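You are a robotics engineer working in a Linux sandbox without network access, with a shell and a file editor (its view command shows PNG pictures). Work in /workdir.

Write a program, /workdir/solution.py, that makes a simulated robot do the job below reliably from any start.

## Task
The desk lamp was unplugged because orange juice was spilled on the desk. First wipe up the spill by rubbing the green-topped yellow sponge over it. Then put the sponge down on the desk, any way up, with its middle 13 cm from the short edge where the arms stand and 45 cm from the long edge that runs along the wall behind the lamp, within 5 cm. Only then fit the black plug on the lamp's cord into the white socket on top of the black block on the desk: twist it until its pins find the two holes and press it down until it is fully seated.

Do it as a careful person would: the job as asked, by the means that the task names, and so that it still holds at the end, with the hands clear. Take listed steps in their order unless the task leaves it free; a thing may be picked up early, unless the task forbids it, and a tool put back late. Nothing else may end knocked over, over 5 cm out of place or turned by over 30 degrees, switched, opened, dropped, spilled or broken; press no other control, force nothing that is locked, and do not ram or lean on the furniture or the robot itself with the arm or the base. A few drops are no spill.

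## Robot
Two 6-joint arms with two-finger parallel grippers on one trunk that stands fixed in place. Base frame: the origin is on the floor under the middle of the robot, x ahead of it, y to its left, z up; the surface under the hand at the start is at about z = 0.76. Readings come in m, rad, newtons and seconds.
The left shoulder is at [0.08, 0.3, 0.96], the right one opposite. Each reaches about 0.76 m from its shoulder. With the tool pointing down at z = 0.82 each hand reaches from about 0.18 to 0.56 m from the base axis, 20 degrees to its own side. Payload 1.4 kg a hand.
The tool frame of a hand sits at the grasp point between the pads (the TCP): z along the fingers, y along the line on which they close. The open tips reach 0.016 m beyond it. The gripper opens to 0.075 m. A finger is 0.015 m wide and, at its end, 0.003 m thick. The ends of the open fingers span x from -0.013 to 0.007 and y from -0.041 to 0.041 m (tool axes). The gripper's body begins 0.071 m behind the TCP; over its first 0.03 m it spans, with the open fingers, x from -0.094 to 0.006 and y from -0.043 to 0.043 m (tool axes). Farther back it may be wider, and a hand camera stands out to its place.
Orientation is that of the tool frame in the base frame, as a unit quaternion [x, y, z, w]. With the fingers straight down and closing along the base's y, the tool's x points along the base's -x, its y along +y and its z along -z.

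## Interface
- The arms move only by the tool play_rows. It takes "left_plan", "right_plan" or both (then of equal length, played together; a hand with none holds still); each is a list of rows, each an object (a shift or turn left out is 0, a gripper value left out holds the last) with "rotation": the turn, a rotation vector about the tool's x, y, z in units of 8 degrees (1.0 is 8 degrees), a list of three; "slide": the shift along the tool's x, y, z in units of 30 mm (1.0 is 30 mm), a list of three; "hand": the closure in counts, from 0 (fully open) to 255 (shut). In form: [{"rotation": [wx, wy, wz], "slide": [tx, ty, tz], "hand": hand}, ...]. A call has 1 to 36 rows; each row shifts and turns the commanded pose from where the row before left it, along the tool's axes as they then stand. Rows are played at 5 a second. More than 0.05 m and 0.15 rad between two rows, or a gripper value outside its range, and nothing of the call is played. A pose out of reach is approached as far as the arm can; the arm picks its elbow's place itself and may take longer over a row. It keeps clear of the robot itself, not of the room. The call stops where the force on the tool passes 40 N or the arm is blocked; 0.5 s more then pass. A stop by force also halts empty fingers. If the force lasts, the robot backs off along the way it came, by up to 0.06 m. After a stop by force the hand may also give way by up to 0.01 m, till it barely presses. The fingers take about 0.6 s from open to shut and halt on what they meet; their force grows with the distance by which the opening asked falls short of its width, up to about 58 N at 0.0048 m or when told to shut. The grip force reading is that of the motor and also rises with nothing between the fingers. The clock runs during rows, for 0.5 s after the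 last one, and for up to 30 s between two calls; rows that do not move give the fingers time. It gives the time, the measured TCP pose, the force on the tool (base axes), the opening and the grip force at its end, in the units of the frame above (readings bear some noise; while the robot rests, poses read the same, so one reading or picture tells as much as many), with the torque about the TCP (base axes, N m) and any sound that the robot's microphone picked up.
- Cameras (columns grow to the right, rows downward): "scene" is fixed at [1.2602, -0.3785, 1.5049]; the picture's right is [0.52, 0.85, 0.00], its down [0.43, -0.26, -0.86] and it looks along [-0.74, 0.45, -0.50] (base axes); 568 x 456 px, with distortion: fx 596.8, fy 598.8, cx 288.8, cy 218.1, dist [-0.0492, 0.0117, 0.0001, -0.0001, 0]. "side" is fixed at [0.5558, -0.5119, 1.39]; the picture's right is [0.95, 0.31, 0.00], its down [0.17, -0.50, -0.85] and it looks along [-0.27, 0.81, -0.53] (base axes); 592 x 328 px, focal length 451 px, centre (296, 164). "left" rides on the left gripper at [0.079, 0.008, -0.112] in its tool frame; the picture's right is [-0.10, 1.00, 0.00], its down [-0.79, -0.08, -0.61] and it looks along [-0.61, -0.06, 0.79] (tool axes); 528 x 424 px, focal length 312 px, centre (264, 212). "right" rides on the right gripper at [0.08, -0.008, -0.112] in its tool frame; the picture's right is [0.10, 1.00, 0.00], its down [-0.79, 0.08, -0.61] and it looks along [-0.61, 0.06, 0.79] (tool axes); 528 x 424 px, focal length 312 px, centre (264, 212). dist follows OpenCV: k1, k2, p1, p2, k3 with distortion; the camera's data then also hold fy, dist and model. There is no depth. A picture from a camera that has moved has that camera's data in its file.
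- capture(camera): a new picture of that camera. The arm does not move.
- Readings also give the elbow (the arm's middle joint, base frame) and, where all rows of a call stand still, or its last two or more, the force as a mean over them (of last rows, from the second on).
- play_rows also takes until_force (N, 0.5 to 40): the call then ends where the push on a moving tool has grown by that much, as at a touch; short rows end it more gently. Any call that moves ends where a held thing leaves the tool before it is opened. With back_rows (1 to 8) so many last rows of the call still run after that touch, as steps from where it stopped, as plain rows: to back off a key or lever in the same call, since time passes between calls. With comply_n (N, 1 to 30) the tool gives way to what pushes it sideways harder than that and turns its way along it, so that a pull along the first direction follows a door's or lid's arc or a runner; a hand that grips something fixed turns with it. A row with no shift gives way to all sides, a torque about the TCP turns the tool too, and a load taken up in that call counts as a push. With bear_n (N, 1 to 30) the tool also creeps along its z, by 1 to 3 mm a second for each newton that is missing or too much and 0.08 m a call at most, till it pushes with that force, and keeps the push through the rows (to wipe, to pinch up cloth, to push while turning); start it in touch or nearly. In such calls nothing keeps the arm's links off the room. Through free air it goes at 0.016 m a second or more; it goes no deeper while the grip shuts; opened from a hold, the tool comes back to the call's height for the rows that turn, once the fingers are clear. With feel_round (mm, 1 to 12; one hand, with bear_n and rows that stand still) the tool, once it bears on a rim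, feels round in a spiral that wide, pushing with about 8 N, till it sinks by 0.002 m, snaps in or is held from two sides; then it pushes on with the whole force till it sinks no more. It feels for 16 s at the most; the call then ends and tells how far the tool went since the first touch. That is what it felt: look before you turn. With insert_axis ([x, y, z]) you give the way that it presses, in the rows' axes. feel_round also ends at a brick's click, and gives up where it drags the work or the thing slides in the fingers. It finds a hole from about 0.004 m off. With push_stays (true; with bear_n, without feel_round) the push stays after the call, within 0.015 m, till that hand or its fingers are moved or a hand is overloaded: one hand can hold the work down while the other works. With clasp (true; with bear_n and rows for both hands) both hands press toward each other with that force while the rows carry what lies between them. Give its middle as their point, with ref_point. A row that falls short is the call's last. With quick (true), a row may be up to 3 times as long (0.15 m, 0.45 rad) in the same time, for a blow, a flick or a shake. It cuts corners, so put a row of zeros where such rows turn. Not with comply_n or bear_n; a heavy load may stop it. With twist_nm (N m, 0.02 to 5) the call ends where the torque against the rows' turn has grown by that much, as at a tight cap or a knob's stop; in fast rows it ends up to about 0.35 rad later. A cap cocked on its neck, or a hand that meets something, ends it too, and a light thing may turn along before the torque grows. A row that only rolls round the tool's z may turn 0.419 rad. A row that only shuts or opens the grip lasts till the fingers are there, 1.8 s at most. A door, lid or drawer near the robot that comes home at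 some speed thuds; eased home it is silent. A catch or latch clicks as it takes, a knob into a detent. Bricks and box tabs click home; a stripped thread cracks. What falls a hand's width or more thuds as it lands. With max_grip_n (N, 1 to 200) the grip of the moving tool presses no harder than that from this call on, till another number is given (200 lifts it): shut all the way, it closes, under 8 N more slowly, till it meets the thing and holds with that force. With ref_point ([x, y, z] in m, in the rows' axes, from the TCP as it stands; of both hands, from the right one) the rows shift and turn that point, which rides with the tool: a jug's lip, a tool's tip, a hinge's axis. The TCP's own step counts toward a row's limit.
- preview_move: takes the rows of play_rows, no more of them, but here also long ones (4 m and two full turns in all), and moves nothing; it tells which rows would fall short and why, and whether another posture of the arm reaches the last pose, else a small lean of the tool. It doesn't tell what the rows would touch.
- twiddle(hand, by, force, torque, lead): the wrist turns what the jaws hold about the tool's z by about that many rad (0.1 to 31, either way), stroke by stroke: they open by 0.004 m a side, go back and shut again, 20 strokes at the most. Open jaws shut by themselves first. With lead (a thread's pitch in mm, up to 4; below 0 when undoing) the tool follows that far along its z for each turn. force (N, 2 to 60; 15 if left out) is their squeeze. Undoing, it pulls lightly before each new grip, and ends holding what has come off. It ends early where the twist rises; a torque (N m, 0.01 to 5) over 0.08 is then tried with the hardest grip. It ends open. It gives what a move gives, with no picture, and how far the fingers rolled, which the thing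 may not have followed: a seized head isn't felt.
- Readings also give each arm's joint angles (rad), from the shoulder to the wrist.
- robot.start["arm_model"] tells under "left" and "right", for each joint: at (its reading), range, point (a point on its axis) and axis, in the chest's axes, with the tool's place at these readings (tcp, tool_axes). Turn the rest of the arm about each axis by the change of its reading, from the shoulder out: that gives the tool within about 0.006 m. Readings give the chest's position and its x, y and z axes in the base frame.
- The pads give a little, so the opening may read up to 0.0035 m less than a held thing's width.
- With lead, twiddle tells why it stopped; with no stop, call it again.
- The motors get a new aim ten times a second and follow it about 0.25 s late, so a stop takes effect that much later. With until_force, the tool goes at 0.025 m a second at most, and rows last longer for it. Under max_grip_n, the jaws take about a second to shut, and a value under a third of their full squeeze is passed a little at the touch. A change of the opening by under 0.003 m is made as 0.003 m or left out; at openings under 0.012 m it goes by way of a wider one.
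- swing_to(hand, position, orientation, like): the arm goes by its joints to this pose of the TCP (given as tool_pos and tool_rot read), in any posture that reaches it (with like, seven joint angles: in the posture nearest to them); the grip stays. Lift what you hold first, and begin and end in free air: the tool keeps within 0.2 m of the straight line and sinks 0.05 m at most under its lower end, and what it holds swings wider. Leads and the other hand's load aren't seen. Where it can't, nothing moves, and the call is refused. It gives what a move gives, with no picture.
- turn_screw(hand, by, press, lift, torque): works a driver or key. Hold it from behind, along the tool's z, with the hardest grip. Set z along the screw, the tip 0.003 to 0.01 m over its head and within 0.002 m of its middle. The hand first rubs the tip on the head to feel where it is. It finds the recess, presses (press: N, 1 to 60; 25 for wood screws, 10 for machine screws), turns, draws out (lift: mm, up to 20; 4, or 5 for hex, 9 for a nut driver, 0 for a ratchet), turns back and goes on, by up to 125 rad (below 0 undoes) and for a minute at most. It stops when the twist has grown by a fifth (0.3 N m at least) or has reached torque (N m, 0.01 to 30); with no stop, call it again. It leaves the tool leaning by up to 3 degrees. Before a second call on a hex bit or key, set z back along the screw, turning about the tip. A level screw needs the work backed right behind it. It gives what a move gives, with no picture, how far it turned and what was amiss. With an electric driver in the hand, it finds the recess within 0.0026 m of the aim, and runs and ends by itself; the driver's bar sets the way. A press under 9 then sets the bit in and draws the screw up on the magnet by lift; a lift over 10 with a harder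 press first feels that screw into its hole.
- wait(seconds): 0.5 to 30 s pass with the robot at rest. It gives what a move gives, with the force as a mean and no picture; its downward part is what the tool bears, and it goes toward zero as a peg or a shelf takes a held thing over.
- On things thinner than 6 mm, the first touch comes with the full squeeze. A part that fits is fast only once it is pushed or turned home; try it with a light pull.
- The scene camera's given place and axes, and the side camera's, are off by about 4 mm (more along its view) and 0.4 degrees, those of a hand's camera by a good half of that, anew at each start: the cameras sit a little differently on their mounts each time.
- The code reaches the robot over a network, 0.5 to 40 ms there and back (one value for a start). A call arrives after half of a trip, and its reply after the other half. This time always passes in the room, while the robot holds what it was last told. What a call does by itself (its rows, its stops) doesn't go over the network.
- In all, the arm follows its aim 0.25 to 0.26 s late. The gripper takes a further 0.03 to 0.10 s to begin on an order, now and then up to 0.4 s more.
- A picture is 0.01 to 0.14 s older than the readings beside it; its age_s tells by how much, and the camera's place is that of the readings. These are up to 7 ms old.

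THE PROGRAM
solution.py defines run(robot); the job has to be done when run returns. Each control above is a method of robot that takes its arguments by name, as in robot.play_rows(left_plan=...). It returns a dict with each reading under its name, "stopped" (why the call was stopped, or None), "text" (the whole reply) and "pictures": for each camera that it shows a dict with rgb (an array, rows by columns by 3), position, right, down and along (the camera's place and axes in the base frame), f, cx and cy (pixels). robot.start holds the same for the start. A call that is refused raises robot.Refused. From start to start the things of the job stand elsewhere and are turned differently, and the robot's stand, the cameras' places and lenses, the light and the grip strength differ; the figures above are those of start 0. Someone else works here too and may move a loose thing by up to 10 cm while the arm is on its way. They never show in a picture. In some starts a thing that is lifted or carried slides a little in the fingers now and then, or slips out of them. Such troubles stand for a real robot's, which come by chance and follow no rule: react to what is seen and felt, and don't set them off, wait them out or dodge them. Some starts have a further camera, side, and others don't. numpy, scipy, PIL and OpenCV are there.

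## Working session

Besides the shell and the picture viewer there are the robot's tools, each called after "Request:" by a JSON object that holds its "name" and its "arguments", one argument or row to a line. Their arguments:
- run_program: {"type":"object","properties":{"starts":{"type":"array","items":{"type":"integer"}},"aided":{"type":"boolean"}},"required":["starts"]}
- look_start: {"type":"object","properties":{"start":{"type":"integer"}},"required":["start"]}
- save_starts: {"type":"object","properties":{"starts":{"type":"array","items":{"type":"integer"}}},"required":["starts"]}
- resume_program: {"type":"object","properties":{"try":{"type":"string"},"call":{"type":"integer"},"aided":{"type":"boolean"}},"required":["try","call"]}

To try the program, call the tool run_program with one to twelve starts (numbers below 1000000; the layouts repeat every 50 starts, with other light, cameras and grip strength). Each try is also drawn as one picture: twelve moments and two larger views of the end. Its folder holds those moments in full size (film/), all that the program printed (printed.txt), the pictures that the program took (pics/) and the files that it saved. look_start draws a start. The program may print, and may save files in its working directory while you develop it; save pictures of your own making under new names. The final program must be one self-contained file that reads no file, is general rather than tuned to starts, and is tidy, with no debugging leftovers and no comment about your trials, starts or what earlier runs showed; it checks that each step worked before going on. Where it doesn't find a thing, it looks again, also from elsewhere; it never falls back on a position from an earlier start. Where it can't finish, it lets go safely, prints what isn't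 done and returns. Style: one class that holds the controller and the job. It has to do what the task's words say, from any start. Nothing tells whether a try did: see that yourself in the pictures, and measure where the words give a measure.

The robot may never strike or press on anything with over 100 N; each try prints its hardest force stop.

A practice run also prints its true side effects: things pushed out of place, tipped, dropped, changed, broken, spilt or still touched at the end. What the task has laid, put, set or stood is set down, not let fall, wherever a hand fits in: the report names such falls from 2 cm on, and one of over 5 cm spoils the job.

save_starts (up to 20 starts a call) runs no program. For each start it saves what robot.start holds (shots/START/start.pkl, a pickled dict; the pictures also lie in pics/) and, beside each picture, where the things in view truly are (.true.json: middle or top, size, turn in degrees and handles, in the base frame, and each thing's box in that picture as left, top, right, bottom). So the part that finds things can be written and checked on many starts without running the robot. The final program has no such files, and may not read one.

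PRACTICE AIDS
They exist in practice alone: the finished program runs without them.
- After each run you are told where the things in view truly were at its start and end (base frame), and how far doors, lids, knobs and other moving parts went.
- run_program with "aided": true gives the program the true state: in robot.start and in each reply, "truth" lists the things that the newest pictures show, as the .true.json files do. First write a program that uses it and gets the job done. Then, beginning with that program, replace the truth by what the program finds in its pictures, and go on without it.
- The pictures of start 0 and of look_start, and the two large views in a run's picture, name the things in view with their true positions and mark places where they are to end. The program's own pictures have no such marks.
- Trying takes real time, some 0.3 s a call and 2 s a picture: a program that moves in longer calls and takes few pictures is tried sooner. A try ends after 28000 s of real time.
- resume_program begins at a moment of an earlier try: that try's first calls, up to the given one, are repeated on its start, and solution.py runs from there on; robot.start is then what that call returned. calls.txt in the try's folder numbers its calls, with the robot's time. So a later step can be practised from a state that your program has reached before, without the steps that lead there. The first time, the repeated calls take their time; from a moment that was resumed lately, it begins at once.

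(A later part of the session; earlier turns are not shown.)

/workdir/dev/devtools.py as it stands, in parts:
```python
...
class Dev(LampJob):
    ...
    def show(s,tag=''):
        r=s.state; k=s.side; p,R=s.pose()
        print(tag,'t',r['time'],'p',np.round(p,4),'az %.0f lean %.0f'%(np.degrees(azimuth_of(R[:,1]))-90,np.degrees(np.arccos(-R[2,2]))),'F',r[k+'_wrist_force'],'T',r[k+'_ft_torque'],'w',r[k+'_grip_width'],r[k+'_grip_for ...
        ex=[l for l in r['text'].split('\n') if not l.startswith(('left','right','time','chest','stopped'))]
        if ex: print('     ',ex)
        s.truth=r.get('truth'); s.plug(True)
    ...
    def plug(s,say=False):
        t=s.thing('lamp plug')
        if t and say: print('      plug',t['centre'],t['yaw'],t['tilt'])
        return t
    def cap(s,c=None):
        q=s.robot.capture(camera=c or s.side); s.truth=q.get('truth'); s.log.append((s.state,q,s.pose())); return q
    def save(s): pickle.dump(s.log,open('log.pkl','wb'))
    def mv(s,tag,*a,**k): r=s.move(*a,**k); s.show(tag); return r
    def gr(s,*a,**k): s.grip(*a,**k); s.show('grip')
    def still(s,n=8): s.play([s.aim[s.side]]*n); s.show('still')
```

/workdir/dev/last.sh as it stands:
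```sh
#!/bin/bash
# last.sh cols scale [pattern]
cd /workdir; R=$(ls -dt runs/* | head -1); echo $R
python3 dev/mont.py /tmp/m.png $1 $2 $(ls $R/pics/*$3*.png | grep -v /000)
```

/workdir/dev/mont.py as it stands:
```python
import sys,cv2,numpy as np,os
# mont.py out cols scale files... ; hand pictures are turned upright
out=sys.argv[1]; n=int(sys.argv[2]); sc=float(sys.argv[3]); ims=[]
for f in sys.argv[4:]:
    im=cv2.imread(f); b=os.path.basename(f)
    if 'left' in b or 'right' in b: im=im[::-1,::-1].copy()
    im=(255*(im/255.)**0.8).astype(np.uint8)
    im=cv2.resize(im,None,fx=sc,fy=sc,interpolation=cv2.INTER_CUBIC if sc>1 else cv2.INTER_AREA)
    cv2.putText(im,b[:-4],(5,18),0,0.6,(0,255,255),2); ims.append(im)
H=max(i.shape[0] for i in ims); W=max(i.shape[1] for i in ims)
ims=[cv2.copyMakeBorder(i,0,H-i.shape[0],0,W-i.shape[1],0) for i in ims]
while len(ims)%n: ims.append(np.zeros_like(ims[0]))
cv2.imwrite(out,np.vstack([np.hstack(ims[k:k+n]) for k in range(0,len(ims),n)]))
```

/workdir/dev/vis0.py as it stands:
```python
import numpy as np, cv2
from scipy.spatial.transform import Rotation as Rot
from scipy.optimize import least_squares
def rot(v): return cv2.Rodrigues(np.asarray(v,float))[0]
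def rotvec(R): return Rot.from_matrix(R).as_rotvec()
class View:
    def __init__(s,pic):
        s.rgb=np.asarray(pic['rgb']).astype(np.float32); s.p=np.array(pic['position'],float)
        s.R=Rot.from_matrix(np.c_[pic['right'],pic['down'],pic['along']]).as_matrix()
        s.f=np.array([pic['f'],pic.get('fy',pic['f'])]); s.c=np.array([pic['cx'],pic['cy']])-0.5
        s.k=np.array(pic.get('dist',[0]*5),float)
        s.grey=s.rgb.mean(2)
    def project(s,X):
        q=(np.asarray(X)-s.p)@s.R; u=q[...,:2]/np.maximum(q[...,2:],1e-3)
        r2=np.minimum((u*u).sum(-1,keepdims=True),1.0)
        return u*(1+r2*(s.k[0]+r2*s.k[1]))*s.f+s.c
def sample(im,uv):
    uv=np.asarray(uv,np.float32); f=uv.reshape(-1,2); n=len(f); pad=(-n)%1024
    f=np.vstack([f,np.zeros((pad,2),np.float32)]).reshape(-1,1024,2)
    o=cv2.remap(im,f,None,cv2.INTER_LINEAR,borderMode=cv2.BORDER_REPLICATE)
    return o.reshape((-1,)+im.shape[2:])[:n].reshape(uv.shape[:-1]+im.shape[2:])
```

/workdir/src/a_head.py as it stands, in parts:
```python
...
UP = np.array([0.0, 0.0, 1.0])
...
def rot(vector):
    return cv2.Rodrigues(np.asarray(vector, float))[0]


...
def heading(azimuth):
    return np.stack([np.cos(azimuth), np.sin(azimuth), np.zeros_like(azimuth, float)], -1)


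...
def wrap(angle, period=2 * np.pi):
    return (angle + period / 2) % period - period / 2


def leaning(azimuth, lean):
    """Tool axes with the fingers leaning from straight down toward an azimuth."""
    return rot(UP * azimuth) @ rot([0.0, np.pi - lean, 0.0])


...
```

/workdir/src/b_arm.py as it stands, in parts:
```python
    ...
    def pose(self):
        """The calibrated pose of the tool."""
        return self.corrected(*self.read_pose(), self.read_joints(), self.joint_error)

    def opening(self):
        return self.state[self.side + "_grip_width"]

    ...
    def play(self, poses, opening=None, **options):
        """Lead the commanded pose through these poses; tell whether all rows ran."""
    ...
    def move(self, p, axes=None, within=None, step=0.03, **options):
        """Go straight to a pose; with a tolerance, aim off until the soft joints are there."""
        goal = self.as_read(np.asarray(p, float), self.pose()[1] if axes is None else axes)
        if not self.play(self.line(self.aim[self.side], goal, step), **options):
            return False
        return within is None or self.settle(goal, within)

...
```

Request:
{"name": "run_program", "arguments": {
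  "starts": [5],
  "aided": true
}}

```text
start 5: the program ran to its end; ended at 19 s after 15 calls; force stops 0; side effects: sponge was laid on the spill, not wiped over it; picture: runs/012_start5/film.png
truly, at the start (base frame, m): sponge middle [0.38, 0.21, 0.776]; desk middle [1.185, -0.23, 0.38], turned 0.0 degrees; lamp plug middle [0.604, 0.177, 0.789], turned 103.0 degrees; desk socket middle [0.58, 0.33, 0.794], turned 0.0 degrees; coin middle [0.515, -0.19, 0.761], turned 50.0 degrees; coin middle [0.48, -0.235, 0.761], turned 150.0 degrees; magnifying glass middle [0.4, -0.31, 0.769], turned 12.0 degrees; coin middle [0.565, -0.175, 0.761], turned 100.0 degrees; coin middle [0.55, -0.23, 0.761], turned 0.0 degrees; note checker middle [0.68, 0.02, 0.804], turned 0.0 degrees
truly, at the end (base frame, m): sponge middle [0.38, 0.21, 0.776]; desk middle [1.185, -0.23, 0.38], turned 0.0 degrees; lamp plug middle [0.604, 0.177, 0.789], turned 103.0 degrees; desk socket middle [0.58, 0.33, 0.794], turned 0.0 degrees; note checker middle [0.68, 0.02, 0.804], turned 0.0 degrees; coin middle [0.565, -0.175, 0.761], turned 100.0 degrees; coin middle [0.515, -0.19, 0.761], turned 50.0 degrees; note checker switch middle [0.75, 0.036, 0.851], turned to -12.0 degrees (shut -12.0, open 12.0); eraser middle [0.7, 0.185, 0.766], turned 25.0 degrees; coin middle [0.55, -0.23, 0.761], turned 0.0 degrees; coin middle [0.48, -0.235, 0.761], turned 150.0 degrees; lamp cord middle [0.72, 0.256, 0.79]; usb stick middle [0.79, -0.17, 0.764], turned 40.0 degrees; calculator middle [0.7, -0.27, 0.77], turned -8.0 degrees; magnifying glass middle [0.4, -0.31, 0.769], turned 12.0 degrees; ruler middle [0.5, -0.405, 0.761], turned 1.0 degrees
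truly, parts that move: note checker switch turns from -12 (shut) to 12 (open) degrees: -12 at the start, -12 to -12 on the way, -12 at the end
pre t 3.8 p [0.396  0.3572 0.9205] az 88 lean 69 F [-6.0, 2.7, 0.6] T [-0.11, 0.21, -0.06] w 0.0 45.8 
wall t 5.2 p [0.3972 0.3687 0.9167] az 89 lean 69 F [-2.1, 1.5, -1.3] T [0.01, -0.06, -0.04] w 0.0 45.5 stopped in row 1 (left hand): the force on the tool changed by as much as was asked; the c
back t 6.0 p [0.3981 0.3576 0.9264] az 88 lean 69 F [-4.4, 3.3, -1.0] T [0.01, 0.12, -0.09] w 0.0 45.5 
pre t 9.9 p [0.5086 0.0497 0.879 ] az -21 lean 75 F [-5.5, 3.3, 3.4] T [0.04, 0.09, 0.1] w 0.0 46.0 
desk t 13.0 p [0.5095 0.0482 0.8265] az -21 lean 75 F [-1.4, 0.4, 1.2] T [0.13, 0.19, 0.0] w 0.0 45.7 stopped in row 3 (left hand): the force on the tool changed by as much as was asked; the c
cam [0.39208313 0.10140734 0.7791698 ]
pre t 14.0 p [0.5155 0.0247 0.8591] az -22 lean 74 F [0.7, 0.0, -3.3] T [-0.05, -0.07, -0.04] w 0.0 45.6 
pre t 15.0 p [0.5149 0.0248 0.8581] az -21 lean 70 F [0.1, 1.0, -1.9] T [0.01, 0.0, -0.07] w 0.0 45.4 
desk t 17.9 p [0.5201 0.0192 0.8174] az -21 lean 71 F [0.6, -0.5, -0.5] T [0.15, 0.21, 0.04] w 0.0 45.8 stopped in row 3 (left hand): the force on the tool changed by as much as was asked; the c
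cam [0.40032519 0.07416216 0.77880304]
pre t 18.9 p [0.5185 0.0125 0.8474] az -21 lean 70 F [1.8, -0.1, 0.1] T [0.09, 0.04, -0.09] w 0.0 45.2
```

```bash
cd /workdir && bash dev/last.sh 3 1.0
```

```text
runs/012_start5
```

View /tmp/m.png

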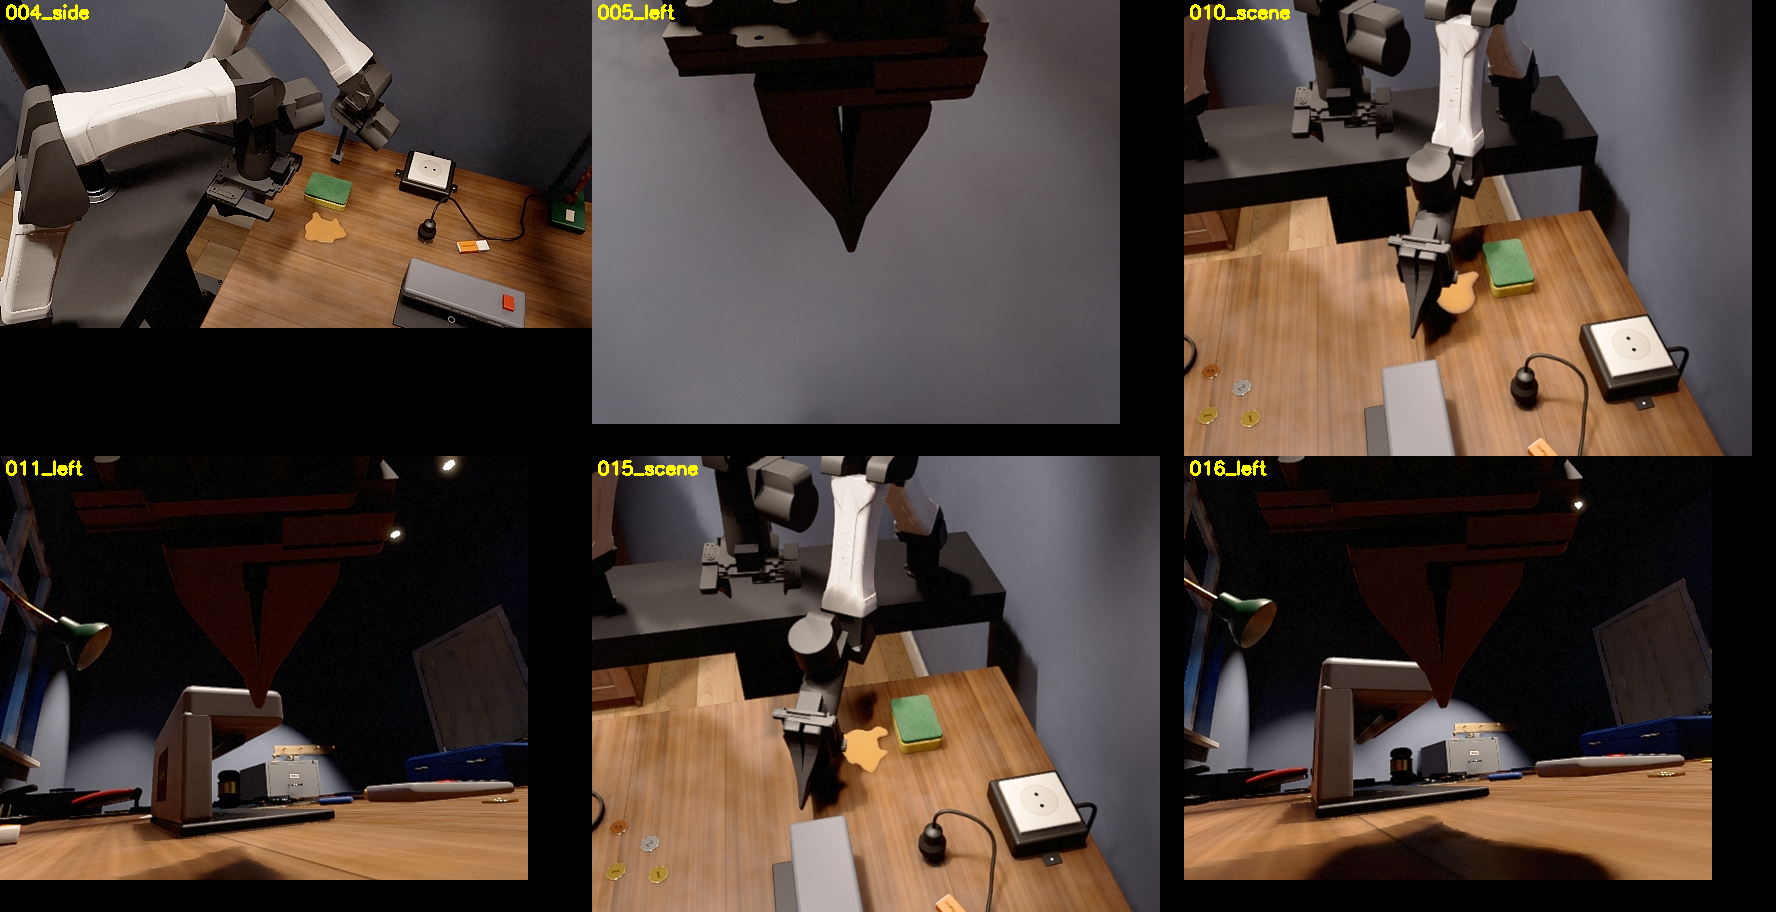

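```bash
cd /workdir && cat > dev/e8.py <<'E'
def run(robot):
    d=Dev(robot); D=np.radians; d.joint_error=D([0.69,0.42,-0.44,0.79,2.44,4.11])
    d.plug=lambda *a: None
    R=leaning(D(70),D(70))
    d.mv('pre',[0.50,0.38,0.92],R,opening=0)
    d.mv('wall',[0.50,0.56,0.92],R,until_force=14); d.cap('scene')
    print(d.state['text'])
    d.mv('back',[0.50,0.38,0.95],R)
    d.mv('back',[0.40,0.25,0.95],leaning(D(90),D(70)))
    print(d.state['text']); print([k for k in d.state])
E
cat src/a_head.py src/b_arm.py dev/devtools.py dev/e8.py > solution.py
```

```text
(no output)
```

Request:
{"name": "run_program", "arguments": {
  "starts": [5],
  "aided": true
}}

```text
start 5: the program ran to its end; ended at 12 s after 5 calls; force stops 0; side effects: sponge was laid on the spill, not wiped over it; picture: runs/013_start5/film.png
truly, at the start (base frame, m): sponge middle [0.38, 0.21, 0.776]; desk middle [1.185, -0.23, 0.38], turned 0.0 degrees; lamp plug middle [0.604, 0.177, 0.789], turned 103.0 degrees; desk socket middle [0.58, 0.33, 0.794], turned 0.0 degrees; coin middle [0.515, -0.19, 0.761], turned 50.0 degrees; coin middle [0.48, -0.235, 0.761], turned 150.0 degrees; magnifying glass middle [0.4, -0.31, 0.769], turned 12.0 degrees; coin middle [0.565, -0.175, 0.761], turned 100.0 degrees; coin middle [0.55, -0.23, 0.761], turned 0.0 degrees; note checker middle [0.68, 0.02, 0.804], turned 0.0 degrees
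truly, at the end (base frame, m): sponge middle [0.38, 0.21, 0.776]; desk middle [1.185, -0.23, 0.38], turned 0.0 degrees; lamp plug middle [0.604, 0.177, 0.789], turned 103.0 degrees; desk socket middle [0.58, 0.33, 0.794], turned 0.0 degrees; lamp cord middle [0.72, 0.256, 0.79]; eraser middle [0.7, 0.185, 0.766], turned 25.0 degrees; coin middle [0.515, -0.19, 0.761], turned 50.0 degrees; note checker middle [0.68, 0.02, 0.804], turned 0.0 degrees; coin middle [0.48, -0.235, 0.761], turned 150.0 degrees; magnifying glass middle [0.4, -0.31, 0.769], turned 12.0 degrees; coin middle [0.565, -0.175, 0.761], turned 100.0 degrees; note checker switch middle [0.75, 0.036, 0.851], turned to -12.0 degrees (shut -12.0, open 12.0); coin middle [0.55, -0.23, 0.761], turned 0.0 degrees; socket block cord middle [0.58, 0.416, 0.538]
truly, parts that move: desk lamp switch turns from -12 (shut) to 12 (open) degrees: 12 at the start, 12 to 12 on the way, 12 at the end; note checker switch turns from -12 (shut) to 12 (open) degrees: -12 at the start, -12 to -12 on the way, -12 at the end
ist_force: [0.1, -0.8, 0.9]
left_ft_torque: [0.02, 0.11, -0.03]
left_grip_width: 0.0
left_grip_force: 45.5
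left_joint angles: [-0.147, 0.407, 0.0, 1.984, -0.155, 2.496, 0.452]
left_elbow: [0.183, 0.318, 1.2021]
right_tool_pos: [0.2731, 0.0021, 0.9955]
right_tool_rot: [-0.003, 1.0, -0.001, 0.002]
right_wrist_force: [0.5, 0.1, 0.1]
right_ft_torque: [-0.03, -0.01, -0.03]
right_grip_width: 0.0749
right_grip_force: 0.1
right_joint angles: [0.867, 0.506, 0.0, 1.126, 1.508, 1.574, 0.862]
right_elbow: [0.1562, -0.1871, 1.1909]
left joints allow a turn about the tool's z of: [2.618, -1.571]
chest position: [-0.0001, 0.0002, 0.9601]
chest axes: [[1.0, 0.0, 0.0], [0.0, 1.0, 0.0], [0.0, 0.0, 1.0]]
stopped in row 6 (left hand): the force on the tool changed by as much as was asked; the commanded pose now lies on the row's line, as far along as the tool got
back t 10.7 p [0.5012 0.3812 0.9462] az 70 lean 70 F [-2.7, 1.6, -1.1] T [-0.07, -0.03, -0.1] w 0.0 45.7 
back t 12.1 p [0.4453 0.3098 0.9537] az 81 lean 70 F [-4.0, 1.3, -1.3] T [0.02, -0.02, -0.04] w 0.0 45.9 
time: 12.1
left_tool_pos: [0.4389, 0.3115, 0.9487]
left_tool_rot: [-0.529, 0.638, 0.375, 0.416]
left_wrist_force: [-4.0, 1.3, -1.3]
left_ft_torque: [0.02, -0.02, -0.04]
left_grip_width: 0.0
left_grip_force: 45.9
left_joint angles: [0.335, 0.595, 0.0, 1.457, 1.524, 2.717, 2.002]
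left_elbow: [0.2192, 0.2449, 1.1788]
left hand out of reach, approached as far as the arm can: row 4 (row 4: joint 4 at its end (1 is at the shoulder); short by 0.019 m and 0.052 rad)
right_tool_pos: [0.2731, 0.0021, 0.9955]
right_tool_rot: [-0.003, 1.0, -0.001, 0.002]
right_wrist_force: [-0.2, 0.7, 0.7]
right_ft_torque: [0.01, -0.01, 0.01]
right_grip_width: 0.0749
right_grip_force: 0.0
right_joint angles: [0.867, 0.506, 0.0, 1.126, 1.508, 1.574, 0.862]
right_elbow: [0.1562, -0.1871, 1.1909]
left joints allow a turn about the tool's z of: [0.524, 0.0]
chest position: [-0.0001, 0.0002, 0.9601]
chest axes: [[1.0, 0.0, 0.0], [0.0, 1.0, 0.0], [0.0, 0.0, 1.0]]
['stopped', 'text', 'time', 'left_tool_pos', 'left_tool_rot', 'left_wrist_force', 'left_ft_torque', 'left_grip_width', 'left_grip_force', 'left_joint angles', 'left_elbow', 'left hand out of reach, approached as far as the arm can', 'right_tool_pos', 'right_tool_rot', 'right_wrist_force', 'right_ft_torque', 'right_grip_width', 'right_grip_force', 'right_joint angles', 'right_elbow', "left joints allow a turn about the tool's z of", 'chest position', 'chest axes', 'truth', 'pictures']
```

```bash
cd /workdir && head -3 runs/013_start5/printed.txt | cut -c1-250; python3 - <<'E'
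import pickle
st=pickle.load(open('shots/5/start.pkl','rb')); print(st['arm_model']['left']['range']); print(st['arm_model']['right']['range'])
E
```

```text
pre t 3.4 p [0.4992 0.3767 0.9199] az 69 lean 69 F [-6.3, 1.5, 0.2] T [-0.08, 0.02, -0.1] w 0.0 45.8 
wall t 9.4 p [0.4974 0.4851 0.9167] az 68 lean 69 F [0.1, -0.8, 0.9] T [0.02, 0.11, -0.03] w 0.0 45.5 stopped in row 6 (left hand): the force on the tool changed by as much as was asked; the c
time: 9.4
[[-2.58309, 3.01942], [-1.53589, 2.05949], [0.0, 0.0], [0.03491, 3.05433], [-1.53589, 1.53589], [0.03491, 3.10669], [-2.05949, 2.05949]]
[[-2.58309, 3.01942], [-1.53589, 2.05949], [0.0, 0.0], [0.03491, 3.05433], [-1.53589, 1.53589], [0.03491, 3.10669], [-2.05949, 2.05949]]
```

```bash
cd /workdir && cat > /tmp/rect.py <<'E'
import sys; sys.path.insert(0,'dev')
from vis0 import *
import json,pickle
ims=[]
for s in (12,16,18,29,31,32,36,37,39,40,41,43,46,47):
    st=pickle.load(open(f'shots/{s}/start.pkl','rb')); row=[]
    for c in ('side','scene'):
        o=np.zeros((230,230,3),np.uint8)
        if c in st['pictures']:
            t=[x for x in json.load(open(f'shots/{s}/pics/000_{c}.true.json'))['things'] if x['name']=='lamp plug']
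            if t:
                t=t[0]; v=View(st['pictures'][c]); g=(115-np.arange(230))*0.001
                X=np.stack(np.broadcast_arrays(t['centre'][0]+g[:,None],t['centre'][1]+g[None,:],0.778),-1)
                o=(255*(sample(v.rgb,v.project(X))/255)**0.7).astype(np.uint8)[...,::-1].copy(); cv2.putText(o,'%d y%d t%d'%(s,t['yaw'],t['tilt']),(3,18),0,0.6,(0,255,255),2)
        row.append(o)
    ims.append(np.hstack(row))
ims+=[ims[0]*0]*2
cv2.imwrite('/tmp/m.png',np.vstack([np.hstack(ims[k:k+4]) for k in range(0,len(ims),4)]))
E
python3 /tmp/rect.py
```

```text
(no output)
```

View /tmp/m.png

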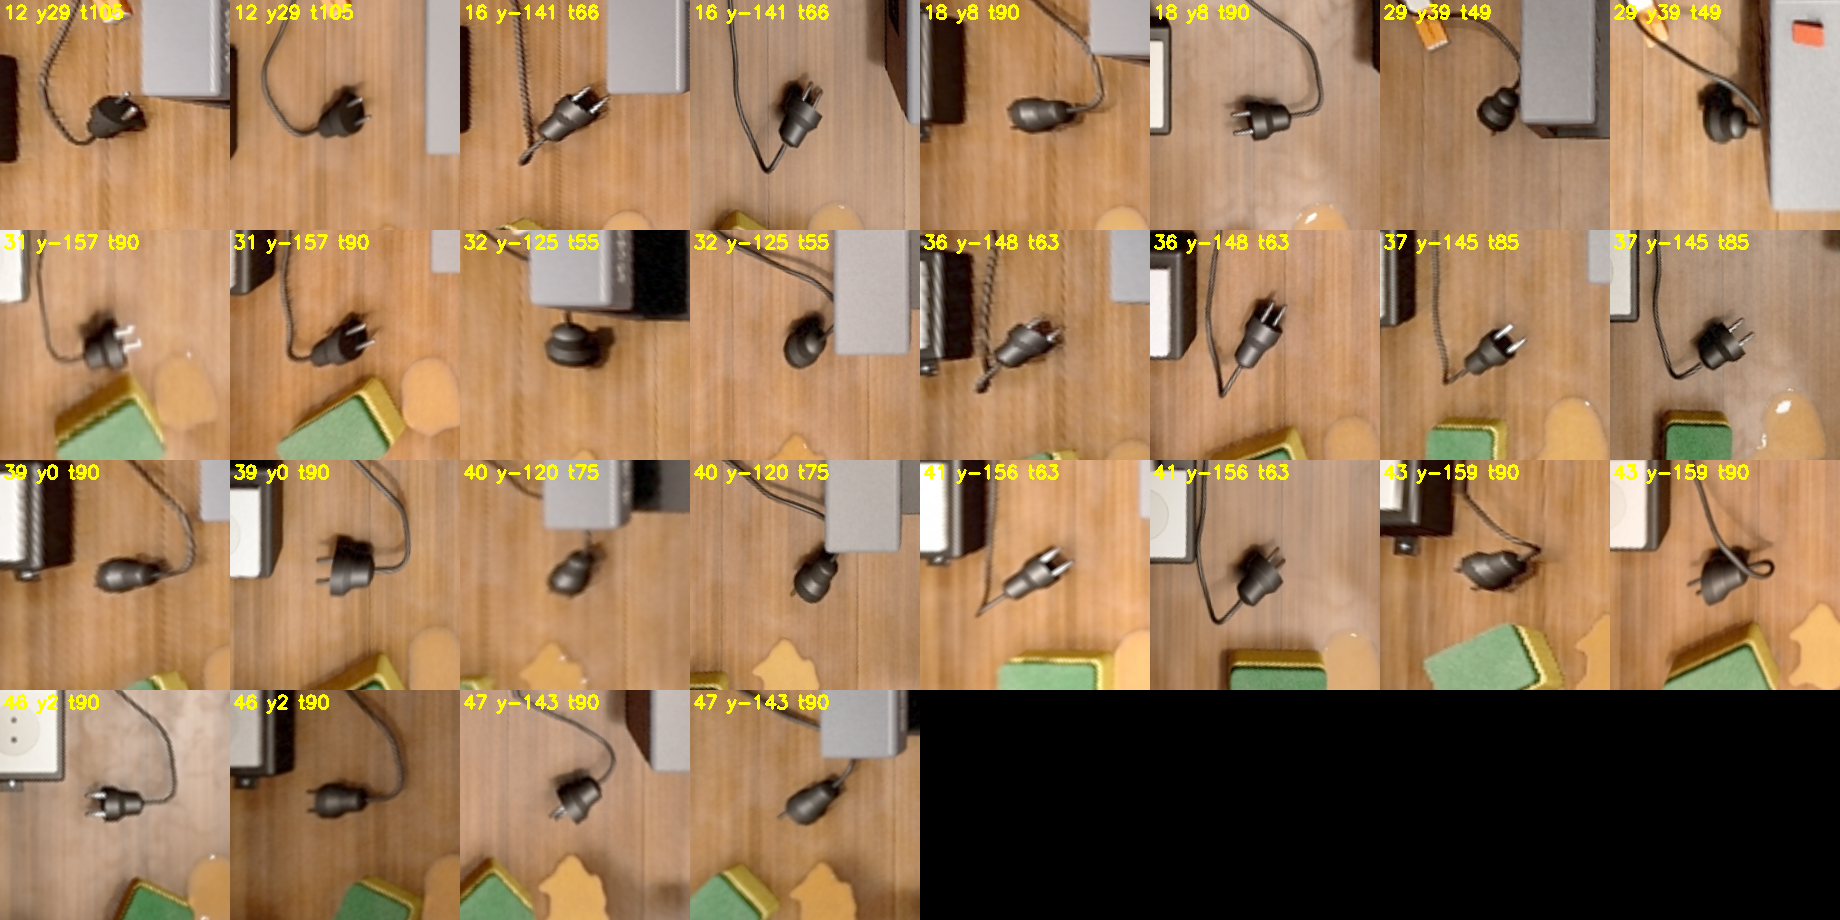

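```bash
cd /workdir && cat > dev/e7.py <<'E'
def run(robot):
    d=Dev(robot); D=np.radians; d.joint_error=D([0.69,0.42,-0.44,0.79,2.44,4.11])
    G=np.array([-0.002,0,0.004])
    def pick(az,ln):
        c=np.array(d.plug()['centre']); R=leaning(D(az),D(ln)); g=np.array([c[0],c[1],0.789])-R@G
        d.move(g-0.04*heading(D(az))+[0,0,0.1],R,opening=0.055)
        d.move(g-0.02*heading(D(az))+[0,0,0.003],R,within=0.002,step=0.01); d.cap()
        d.mv('in',g,R,within=0.002,step=0.01); d.cap()
        d.gr(0); d.cap()
        d.mv('lift',g+[0,0,0.065],R,step=0.015); d.cap()
    pick(-3,53)
    R=leaning(D(74),D(53)); g=np.array([0.58,0.33,0.846])-R@G
    d.mv('over',g,R,within=0.002); d.cap(); d.cap('side')
    if d.opening()<0.02: return
    for k in range(2):
        t=d.plug(); c=np.array(t['centre']); p,R=d.pose()
        R=rot(UP*-wrap(D(t['yaw']),np.pi))@R
        d.mv('servo',p+[0.58,0.33,0.840]-c,R,within=0.001); d.cap()
    for k in range(9):
        a=d.aim[d.side]; d.play([(a[0]-UP*0.002,a[1]),(a[0]-UP*0.004,a[1])]); d.show('down')
        if k%3==2: d.cap()
    d.save()
E
cat src/a_head.py src/b_arm.py dev/devtools.py dev/e7.py > solution.py
```

```text
(no output)
```

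Request:
{"name": "run_program", "arguments": {
  "starts": [5],
  "aided": true
}}

```text
start 5: the program ran to its end; ended at 34 s after 43 calls; force stops 0; side effects: lamp plug is still touched; sponge was not pressed home; sponge was laid on the spill, not wiped over it; sponge was let fall 3 cm into its place; picture: runs/014_start5/film.png
truly, at the start (base frame, m): sponge middle [0.38, 0.21, 0.776]; desk middle [1.185, -0.23, 0.38], turned 0.0 degrees; lamp plug middle [0.604, 0.177, 0.789], turned 103.0 degrees; desk socket middle [0.58, 0.33, 0.794], turned 0.0 degrees; coin middle [0.515, -0.19, 0.761], turned 50.0 degrees; coin middle [0.48, -0.235, 0.761], turned 150.0 degrees; magnifying glass middle [0.4, -0.31, 0.769], turned 12.0 degrees; coin middle [0.565, -0.175, 0.761], turned 100.0 degrees; coin middle [0.55, -0.23, 0.761], turned 0.0 degrees; note checker middle [0.68, 0.02, 0.804], turned 0.0 degrees
truly, at the end (base frame, m): sponge middle [0.377, 0.212, 0.776]; desk middle [1.185, -0.23, 0.38], turned 0.0 degrees; lamp plug middle [0.581, 0.332, 0.829], turned 180.0 degrees; desk socket middle [0.58, 0.33, 0.794], turned 0.0 degrees; lamp cord middle [0.671, 0.343, 0.809]; eraser middle [0.7, 0.185, 0.766], turned 25.0 degrees; note checker middle [0.68, 0.02, 0.804], turned 0.0 degrees; socket block cord middle [0.58, 0.416, 0.538]; desk lamp switch middle [0.88, 0.319, 0.785], turned to 12.0 degrees (shut -12.0, open 12.0); note checker switch middle [0.75, 0.036, 0.851], turned to -12.0 degrees (shut -12.0, open 12.0); coin middle [0.515, -0.19, 0.761], turned 50.0 degrees; coin middle [0.48, -0.235, 0.761], turned 150.0 degrees; magnifying glass middle [0.4, -0.31, 0.769], turned 12.0 degrees; coin middle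 [0.565, -0.175, 0.761], turned 100.0 degrees; coin middle [0.55, -0.23, 0.761], turned 0.0 degrees
truly, parts that move: note checker switch turns from -12 (shut) to 12 (open) degrees: -12 at the start, -12 to -12 on the way, -12 at the end; desk lamp switch turns from -12 (shut) to 12 (open) degrees: 12 at the start, 12 to 12 on the way, 12 at the end
in t 9.9 p [0.5989 0.177  0.7885] az -3 lean 53 F [-3.8, 0.5, 2.3] T [-0.04, 0.04, 0.0] w 0.0551 0.1 
      plug [0.608, 0.178, 0.789] 104.0 8
grip t 11.6 p [0.5988 0.1775 0.7885] az -3 lean 53 F [-4.1, 1.1, 2.3] T [-0.02, -0.03, -0.02] w 0.0353 59.8 
      plug [0.608, 0.177, 0.79] 105.0 8
lift t 13.1 p [0.5973 0.1773 0.8412] az -3 lean 51 F [-0.8, 0.6, -4.2] T [-0.03, -0.12, -0.02] w 0.0353 60.1 
      plug [0.606, 0.177, 0.841] 105.0 9
over t 16.9 p [0.5788 0.3256 0.8461] az 74 lean 53 F [-7.7, 2.1, -0.1] T [-0.11, 0.03, -0.06] w 0.0353 60.3 
      plug [0.583, 0.332, 0.847] -178.0 8
servo t 22.2 p [0.5751 0.3233 0.8392] az 72 lean 53 F [5.6, -1.1, -1.8] T [-0.01, 0.01, 0.0] w 0.0353 59.6 
      plug [0.579, 0.331, 0.839] -180.0 7
servo t 25.2 p [0.5765 0.3224 0.84  ] az 72 lean 53 F [3.8, -0.8, 0.8] T [-0.04, 0.0, 0.02] w 0.0353 59.7 
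      plug [0.58, 0.331, 0.841] 180.0 7
down t 26.1 p [0.5754 0.3221 0.8373] az 72 lean 53 F [-1.4, 1.3, 0.5] T [-0.05, 0.08, -0.01] w 0.0353 60.0 
      plug [0.579, 0.331, 0.839] 180.0 7
down t 27.1 p [0.5759 0.3222 0.8347] az 72 lean 53 F [0.4, -0.4, 0.7] T [-0.01, 0.08, -0.04] w 0.0353 59.4 
      plug [0.58, 0.331, 0.836] 180.0 7
down t 28.0 p [0.5767 0.3221 0.8328] az 72 lean 53 F [1.6, 0.1, 2.9] T [-0.08, 0.07, -0.05] w 0.0353 59.5 
      plug [0.581, 0.331, 0.834] -180.0 7
down t 29.0 p [0.5769 0.3242 0.8286] az 73 lean 54 F [-1.9, 1.1, 2.3] T [0.05, -0.07, 0.07] w 0.0353 59.2 
      plug [0.581, 0.333, 0.83] -180.0 7
down t 29.9 p [0.577  0.3242 0.8285] az 73 lean 54 F [-1.8, 0.0, 2.6] T [-0.04, -0.08, 0.03] w 0.0353 59.2 
      plug [0.581, 0.333, 0.83] -180.0 7
down t 30.8 p [0.577  0.3243 0.8283] az 73 lean 54 F [-1.8, -0.2, 3.8] T [-0.07, -0.09, 0.01] w 0.0353 59.4 
      plug [0.581, 0.333, 0.83] -180.0 7
down t 31.8 p [0.5768 0.3252 0.8274] az 72 lean 54 F [1.2, -1.5, 5.0] T [-0.04, -0.02, -0.02] w 0.0353 59.3 
      plug [0.581, 0.333, 0.83] 180.0 6
down t 32.7 p [0.5768 0.3256 0.8267] az 72 lean 55 F [-0.7, -1.3, 5.3] T [-0.04, 0.02, -0.06] w 0.0353 59.3 
      plug [0.581, 0.332, 0.83] 180.0 5
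down t 33.6 p [0.5769 0.3256 0.8264] az 72 lean 55 F [-3.5, 0.4, 6.0] T [0.08, 0.1, 0.09] w 0.0353 59.7 
      plug [0.581, 0.332, 0.829] 180.0 5
```

```bash
cd /workdir && bash dev/last.sh 4 0.8; cat $(ls -dt runs/* | head -1)/printed.txt | cut -c1-200 | head -12
```

```text
runs/014_start5
in t 9.9 p [0.5989 0.177  0.7885] az -3 lean 53 F [-3.8, 0.5, 2.3] T [-0.04, 0.04, 0.0] w 0.0551 0.1 
      plug [0.608, 0.178, 0.789] 104.0 8
grip t 11.6 p [0.5988 0.1775 0.7885] az -3 lean 53 F [-4.1, 1.1, 2.3] T [-0.02, -0.03, -0.02] w 0.0353 59.8 
      plug [0.608, 0.177, 0.79] 105.0 8
lift t 13.1 p [0.5973 0.1773 0.8412] az -3 lean 51 F [-0.8, 0.6, -4.2] T [-0.03, -0.12, -0.02] w 0.0353 60.1 
      plug [0.606, 0.177, 0.841] 105.0 9
over t 16.9 p [0.5788 0.3256 0.8461] az 74 lean 53 F [-7.7, 2.1, -0.1] T [-0.11, 0.03, -0.06] w 0.0353 60.3 
      plug [0.583, 0.332, 0.847] -178.0 8
servo t 22.2 p [0.5751 0.3233 0.8392] az 72 lean 53 F [5.6, -1.1, -1.8] T [-0.01, 0.01, 0.0] w 0.0353 59.6 
      plug [0.579, 0.331, 0.839] -180.0 7
servo t 25.2 p [0.5765 0.3224 0.84  ] az 72 lean 53 F [3.8, -0.8, 0.8] T [-0.04, 0.0, 0.02] w 0.0353 59.7 
      plug [0.58, 0.331, 0.841] 180.0 7
```

View /tmp/m.png

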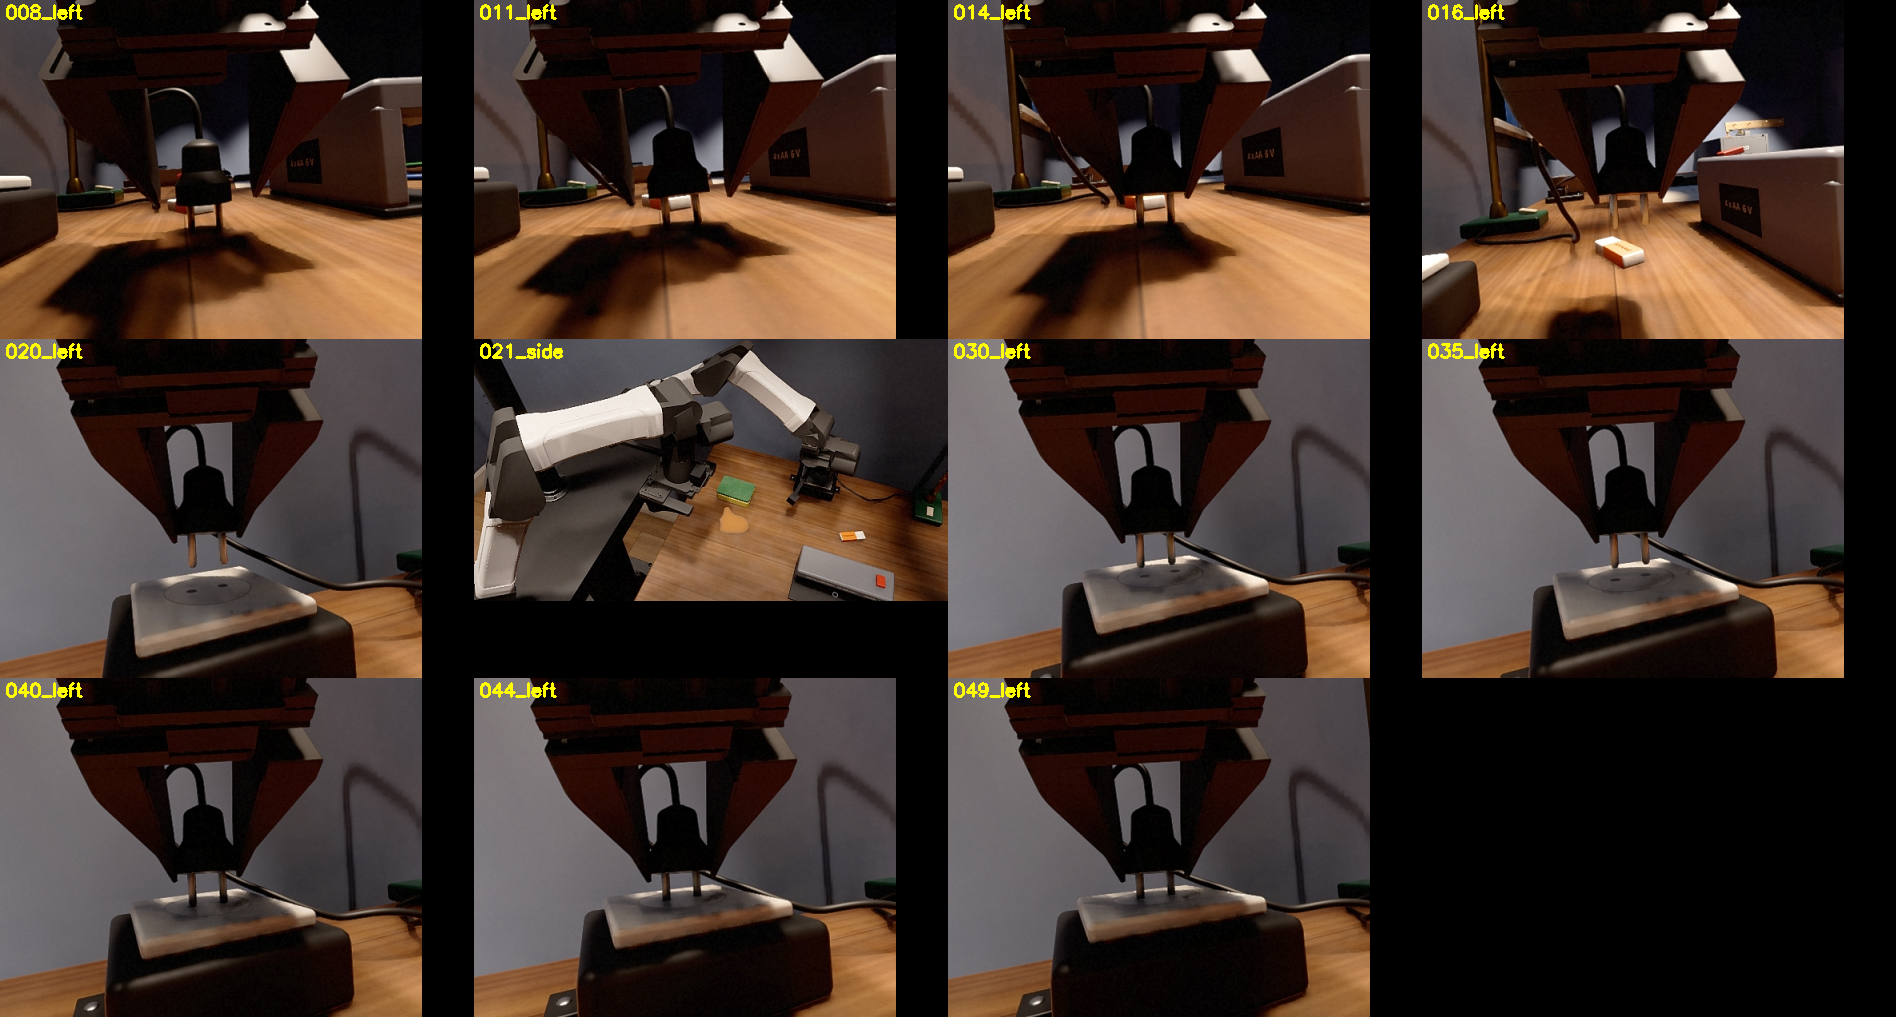

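```bash
cd /workdir && tail -3 runs/014_start5/calls.txt && cat > dev/e9.py <<'E'
def run(robot):
    print([k for k in robot.start if not k.startswith(('left','right'))])
    if 'arm_model' not in robot.start: robot.start['arm_model']=pickle.load(open('/workdir/shots/5/start.pkl','rb'))['arm_model']
    d=Dev(robot); D=np.radians; d.joint_error=D([0.69,0.42,-0.44,0.79,2.44,4.11])
    d.show('start')
    for f in (10,18,28):
        d.play([d.aim[d.side]]*10,bear_n=f,insert_axis=(d.pose()[1].T@-UP).tolist()); d.show('bear%d'%f); d.cap()
    d.play([d.aim[d.side]]*10,bear_n=28,feel_round=2,insert_axis=(d.pose()[1].T@-UP).tolist()); d.show('feel'); d.cap()
    d.gr(0.05); d.still(); d.cap()
    d.save()
E
cat src/a_head.py src/b_arm.py dev/devtools.py dev/e9.py > solution.py
```

```text
41 32.7 s play_rows
42 33.6 s play_rows
43 33.6 s capture
```

Request:
{"name": "resume_program", "arguments": {
  "try": "014_start5",
  "call": 42,
  "aided": true
}}

```text
start 5: the program ran to its end; ended at 61 s after 11 calls; force stops 0; side effects: sponge was not pressed home; sponge was laid on the spill, not wiped over it; sponge was let fall 3 cm into its place; picture: runs/015_start5/film.png
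truly, at the start (base frame, m): sponge middle [0.38, 0.21, 0.776]; desk middle [1.185, -0.23, 0.38], turned 0.0 degrees; lamp plug middle [0.604, 0.177, 0.789], turned 103.0 degrees; desk socket middle [0.58, 0.33, 0.794], turned 0.0 degrees; coin middle [0.515, -0.19, 0.761], turned 50.0 degrees; coin middle [0.48, -0.235, 0.761], turned 150.0 degrees; magnifying glass middle [0.4, -0.31, 0.769], turned 12.0 degrees; coin middle [0.565, -0.175, 0.761], turned 100.0 degrees; coin middle [0.55, -0.23, 0.761], turned 0.0 degrees; note checker middle [0.68, 0.02, 0.804], turned 0.0 degrees
truly, at the end (base frame, m): sponge middle [0.377, 0.212, 0.776]; desk middle [1.185, -0.23, 0.38], turned 0.0 degrees; lamp plug middle [0.58, 0.33, 0.821], turned 180.0 degrees; desk socket middle [0.58, 0.33, 0.794], turned 0.0 degrees; lamp cord middle [0.671, 0.34, 0.807]; eraser middle [0.7, 0.185, 0.766], turned 25.0 degrees; note checker middle [0.68, 0.02, 0.804], turned 0.0 degrees; socket block cord middle [0.58, 0.416, 0.538]; desk lamp switch middle [0.88, 0.319, 0.785], turned to 12.0 degrees (shut -12.0, open 12.0); note checker switch middle [0.75, 0.036, 0.851], turned to -12.0 degrees (shut -12.0, open 12.0); coin middle [0.515, -0.19, 0.761], turned 50.0 degrees; coin middle [0.48, -0.235, 0.761], turned 150.0 degrees; magnifying glass middle [0.4, -0.31, 0.769], turned 12.0 degrees; coin middle [0.565, -0.175, 0.761], turned 100.0 degrees; coin middle [0.55, -0.23, 0.761], turned 0.0 degrees
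truly, parts that move: note checker switch turns from -12 (shut) to 12 (open) degrees: -12 at the start, -12 to -12 on the way, -12 at the end; desk lamp switch turns from -12 (shut) to 12 (open) degrees: 12 at the start, 12 to 12 on the way, 12 at the end
['stopped', 'text', 'time', 'chest position', 'chest axes', 'truth', 'pictures', 'arm_model']
start t 33.6 p [0.5769 0.3255 0.8266] az 72 lean 55 F [-5.1, -0.6, 6.5] T [0.07, 0.11, 0.06] w 0.0353 59.5 
      plug [0.581, 0.332, 0.829] 180.0 5
bear10 t 36.2 p [0.5767 0.3249 0.8238] az 72 lean 57 F [-3.0, -2.2, 9.8] T [0.07, 0.11, 0.19] w 0.0353 59.6 
      plug [0.581, 0.331, 0.828] 180.0 3
bear18 t 38.7 p [0.5765 0.3234 0.8146] az 72 lean 60 F [-8.3, -3.2, 14.2] T [0.03, -0.04, 0.26] w 0.0353 59.6 
      plug [0.581, 0.33, 0.821] 180.0 1
bear28 t 41.3 p [0.5763 0.3233 0.8115] az 72 lean 64 F [-15.5, -5.6, 25.0] T [-0.41, -0.16, 0.48] w 0.0349 58.5 
      plug [0.58, 0.329, 0.821] 180.0 2
feel t 58.1 p [0.5762 0.3187 0.8145] az 73 lean 62 F [3.2, 1.9, 10.6] T [0.14, 0.29, -0.21] w 0.0349 58.5 
      ['the left tool went since the first touch: [0.0001, 0.0006, 0.0002]']
      plug [0.58, 0.33, 0.821] -180.0 0
grip t 59.2 p [0.5823 0.3166 0.8155] az 73 lean 63 F [2.1, 2.3, 10.1] T [0.24, 0.26, -0.12] w 0.05 0.3 
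      plug [0.58, 0.33, 0.821] 180.0 0
still t 61.4 p [0.5823 0.3166 0.8155] az 73 lean 63 F [2.1, 1.9, 9.2] T [0.24, 0.25, -0.09] w 0.05 0.7 
      plug [0.58, 0.33, 0.821] 180.0 0
```

```bash
cd /workdir && tail -3 runs/015_start5/calls.txt && cat > dev/e9.py <<'E'
def run(robot):
    d=Dev(robot); D=np.radians; d.joint_error=D([0.69,0.42,-0.44,0.79,2.44,4.11])
    d.show('start')
    R=leaning(D(72),D(55)); G=np.array([-0.002,0,0.004]); g=np.array([0.58,0.33,0.8105+0.033])-R@G
    d.mv('up',g,R,within=0.002,opening=0.05,step=0.01); d.cap()
    d.gr(0); d.cap()
    for f in (12,20,30):
        d.play([d.aim[d.side]]*10,bear_n=f,insert_axis=(d.pose()[1].T@-UP).tolist()); d.show('bear%d'%f); d.cap()
    d.gr(0.05); d.still(); d.cap()
    d.mv('back',g-0.04*heading(D(72))+0.01*UP,R); d.cap()
    d.save()
E
cat src/a_head.py src/b_arm.py dev/devtools.py dev/e9.py > solution.py
```

```text
51 59.2 s play_rows
52 61.4 s play_rows
53 61.4 s capture
```

Request:
{"name": "resume_program", "arguments": {
  "try": "015_start5",
  "call": 52,
  "aided": true
}}

```text
start 5: the program ran to its end; ended at 81 s after 21 calls; force stops 0; side effects: sponge was not pressed home; sponge was laid on the spill, not wiped over it; sponge was let fall 3 cm into its place; picture: runs/016_start5/film.png
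truly, at the start (base frame, m): sponge middle [0.38, 0.21, 0.776]; desk middle [1.185, -0.23, 0.38], turned 0.0 degrees; lamp plug middle [0.604, 0.177, 0.789], turned 103.0 degrees; desk socket middle [0.58, 0.33, 0.794], turned 0.0 degrees; coin middle [0.515, -0.19, 0.761], turned 50.0 degrees; coin middle [0.48, -0.235, 0.761], turned 150.0 degrees; magnifying glass middle [0.4, -0.31, 0.769], turned 12.0 degrees; coin middle [0.565, -0.175, 0.761], turned 100.0 degrees; coin middle [0.55, -0.23, 0.761], turned 0.0 degrees; note checker middle [0.68, 0.02, 0.804], turned 0.0 degrees
truly, at the end (base frame, m): sponge middle [0.377, 0.212, 0.776]; desk middle [1.185, -0.23, 0.38], turned 0.0 degrees; lamp plug middle [0.58, 0.33, 0.821], turned 180.0 degrees; desk socket middle [0.58, 0.33, 0.794], turned 0.0 degrees; lamp cord middle [0.671, 0.34, 0.807]; eraser middle [0.7, 0.185, 0.766], turned 25.0 degrees; note checker middle [0.68, 0.02, 0.804], turned 0.0 degrees; socket block cord middle [0.58, 0.416, 0.538]; desk lamp switch middle [0.88, 0.319, 0.785], turned to 12.0 degrees (shut -12.0, open 12.0); note checker switch middle [0.75, 0.036, 0.851], turned to -12.0 degrees (shut -12.0, open 12.0); coin middle [0.515, -0.19, 0.761], turned 50.0 degrees; coin middle [0.48, -0.235, 0.761], turned 150.0 degrees; magnifying glass middle [0.4, -0.31, 0.769], turned 12.0 degrees; coin middle [0.565, -0.175, 0.761], turned 100.0 degrees; coin middle [0.55, -0.23, 0.761], turned 0.0 degrees
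truly, parts that move: desk lamp switch turns from -12 (shut) to 12 (open) degrees: 12 at the start, 12 to 12 on the way, 12 at the end; note checker switch turns from -12 (shut) to 12 (open) degrees: -12 at the start, -12 to -12 on the way, -12 at the end
start t 61.4 p [0.5823 0.3166 0.8156] az 73 lean 63 F [1.3, 1.7, 9.6] T [0.24, 0.23, -0.12] w 0.05 0.2 
      plug [0.58, 0.33, 0.821] 180.0 0
up t 67.1 p [0.5717 0.3157 0.8188] az 72 lean 55 F [4.3, -2.2, 3.1] T [-0.01, 0.14, 0.03] w 0.05 0.0 
      plug [0.58, 0.33, 0.821] 180.0 0
grip t 68.8 p [0.5735 0.3158 0.8185] az 72 lean 56 F [-0.7, -0.4, 2.6] T [0.12, -0.01, 0.04] w 0.0342 59.8 
      plug [0.58, 0.33, 0.821] 180.0 1
bear12 t 71.3 p [0.5731 0.3158 0.8161] az 72 lean 58 F [-1.6, -2.4, 10.6] T [-0.03, 0.26, 0.27] w 0.0342 59.9 
      plug [0.58, 0.33, 0.821] 180.0 1
bear20 t 73.9 p [0.5732 0.3151 0.8135] az 72 lean 62 F [-8.2, -3.3, 17.0] T [-0.15, -0.18, 0.13] w 0.0342 59.3 
      plug [0.58, 0.329, 0.821] 180.0 1
bear30 t 76.4 p [0.5736 0.3151 0.8096] az 72 lean 69 F [-16.2, -5.7, 26.3] T [-0.2, -0.63, 0.13] w 0.0342 59.1 
      plug [0.58, 0.329, 0.821] 180.0 1
grip t 77.6 p [0.571  0.3165 0.81  ] az 72 lean 70 F [-15.3, -6.4, 26.3] T [-0.05, -0.59, -0.12] w 0.049 0.0 
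      plug [0.58, 0.33, 0.821] 180.0 0
still t 79.7 p [0.571  0.3165 0.81  ] az 72 lean 70 F [-15.6, -6.4, 27.3] T [-0.11, -0.52, -0.12] w 0.049 0.1 
      plug [0.58, 0.33, 0.821] 180.0 0
back t 80.7 p [0.5714 0.3098 0.8099] az 73 lean 67 F [-3.4, 3.3, 20.5] T [0.61, -0.22, -0.09] w 0.05 0.0 
      plug [0.58, 0.33, 0.821] 180.0 0
```

```bash
cd /workdir && bash dev/last.sh 4 0.8
```

```text
runs/016_start5
```

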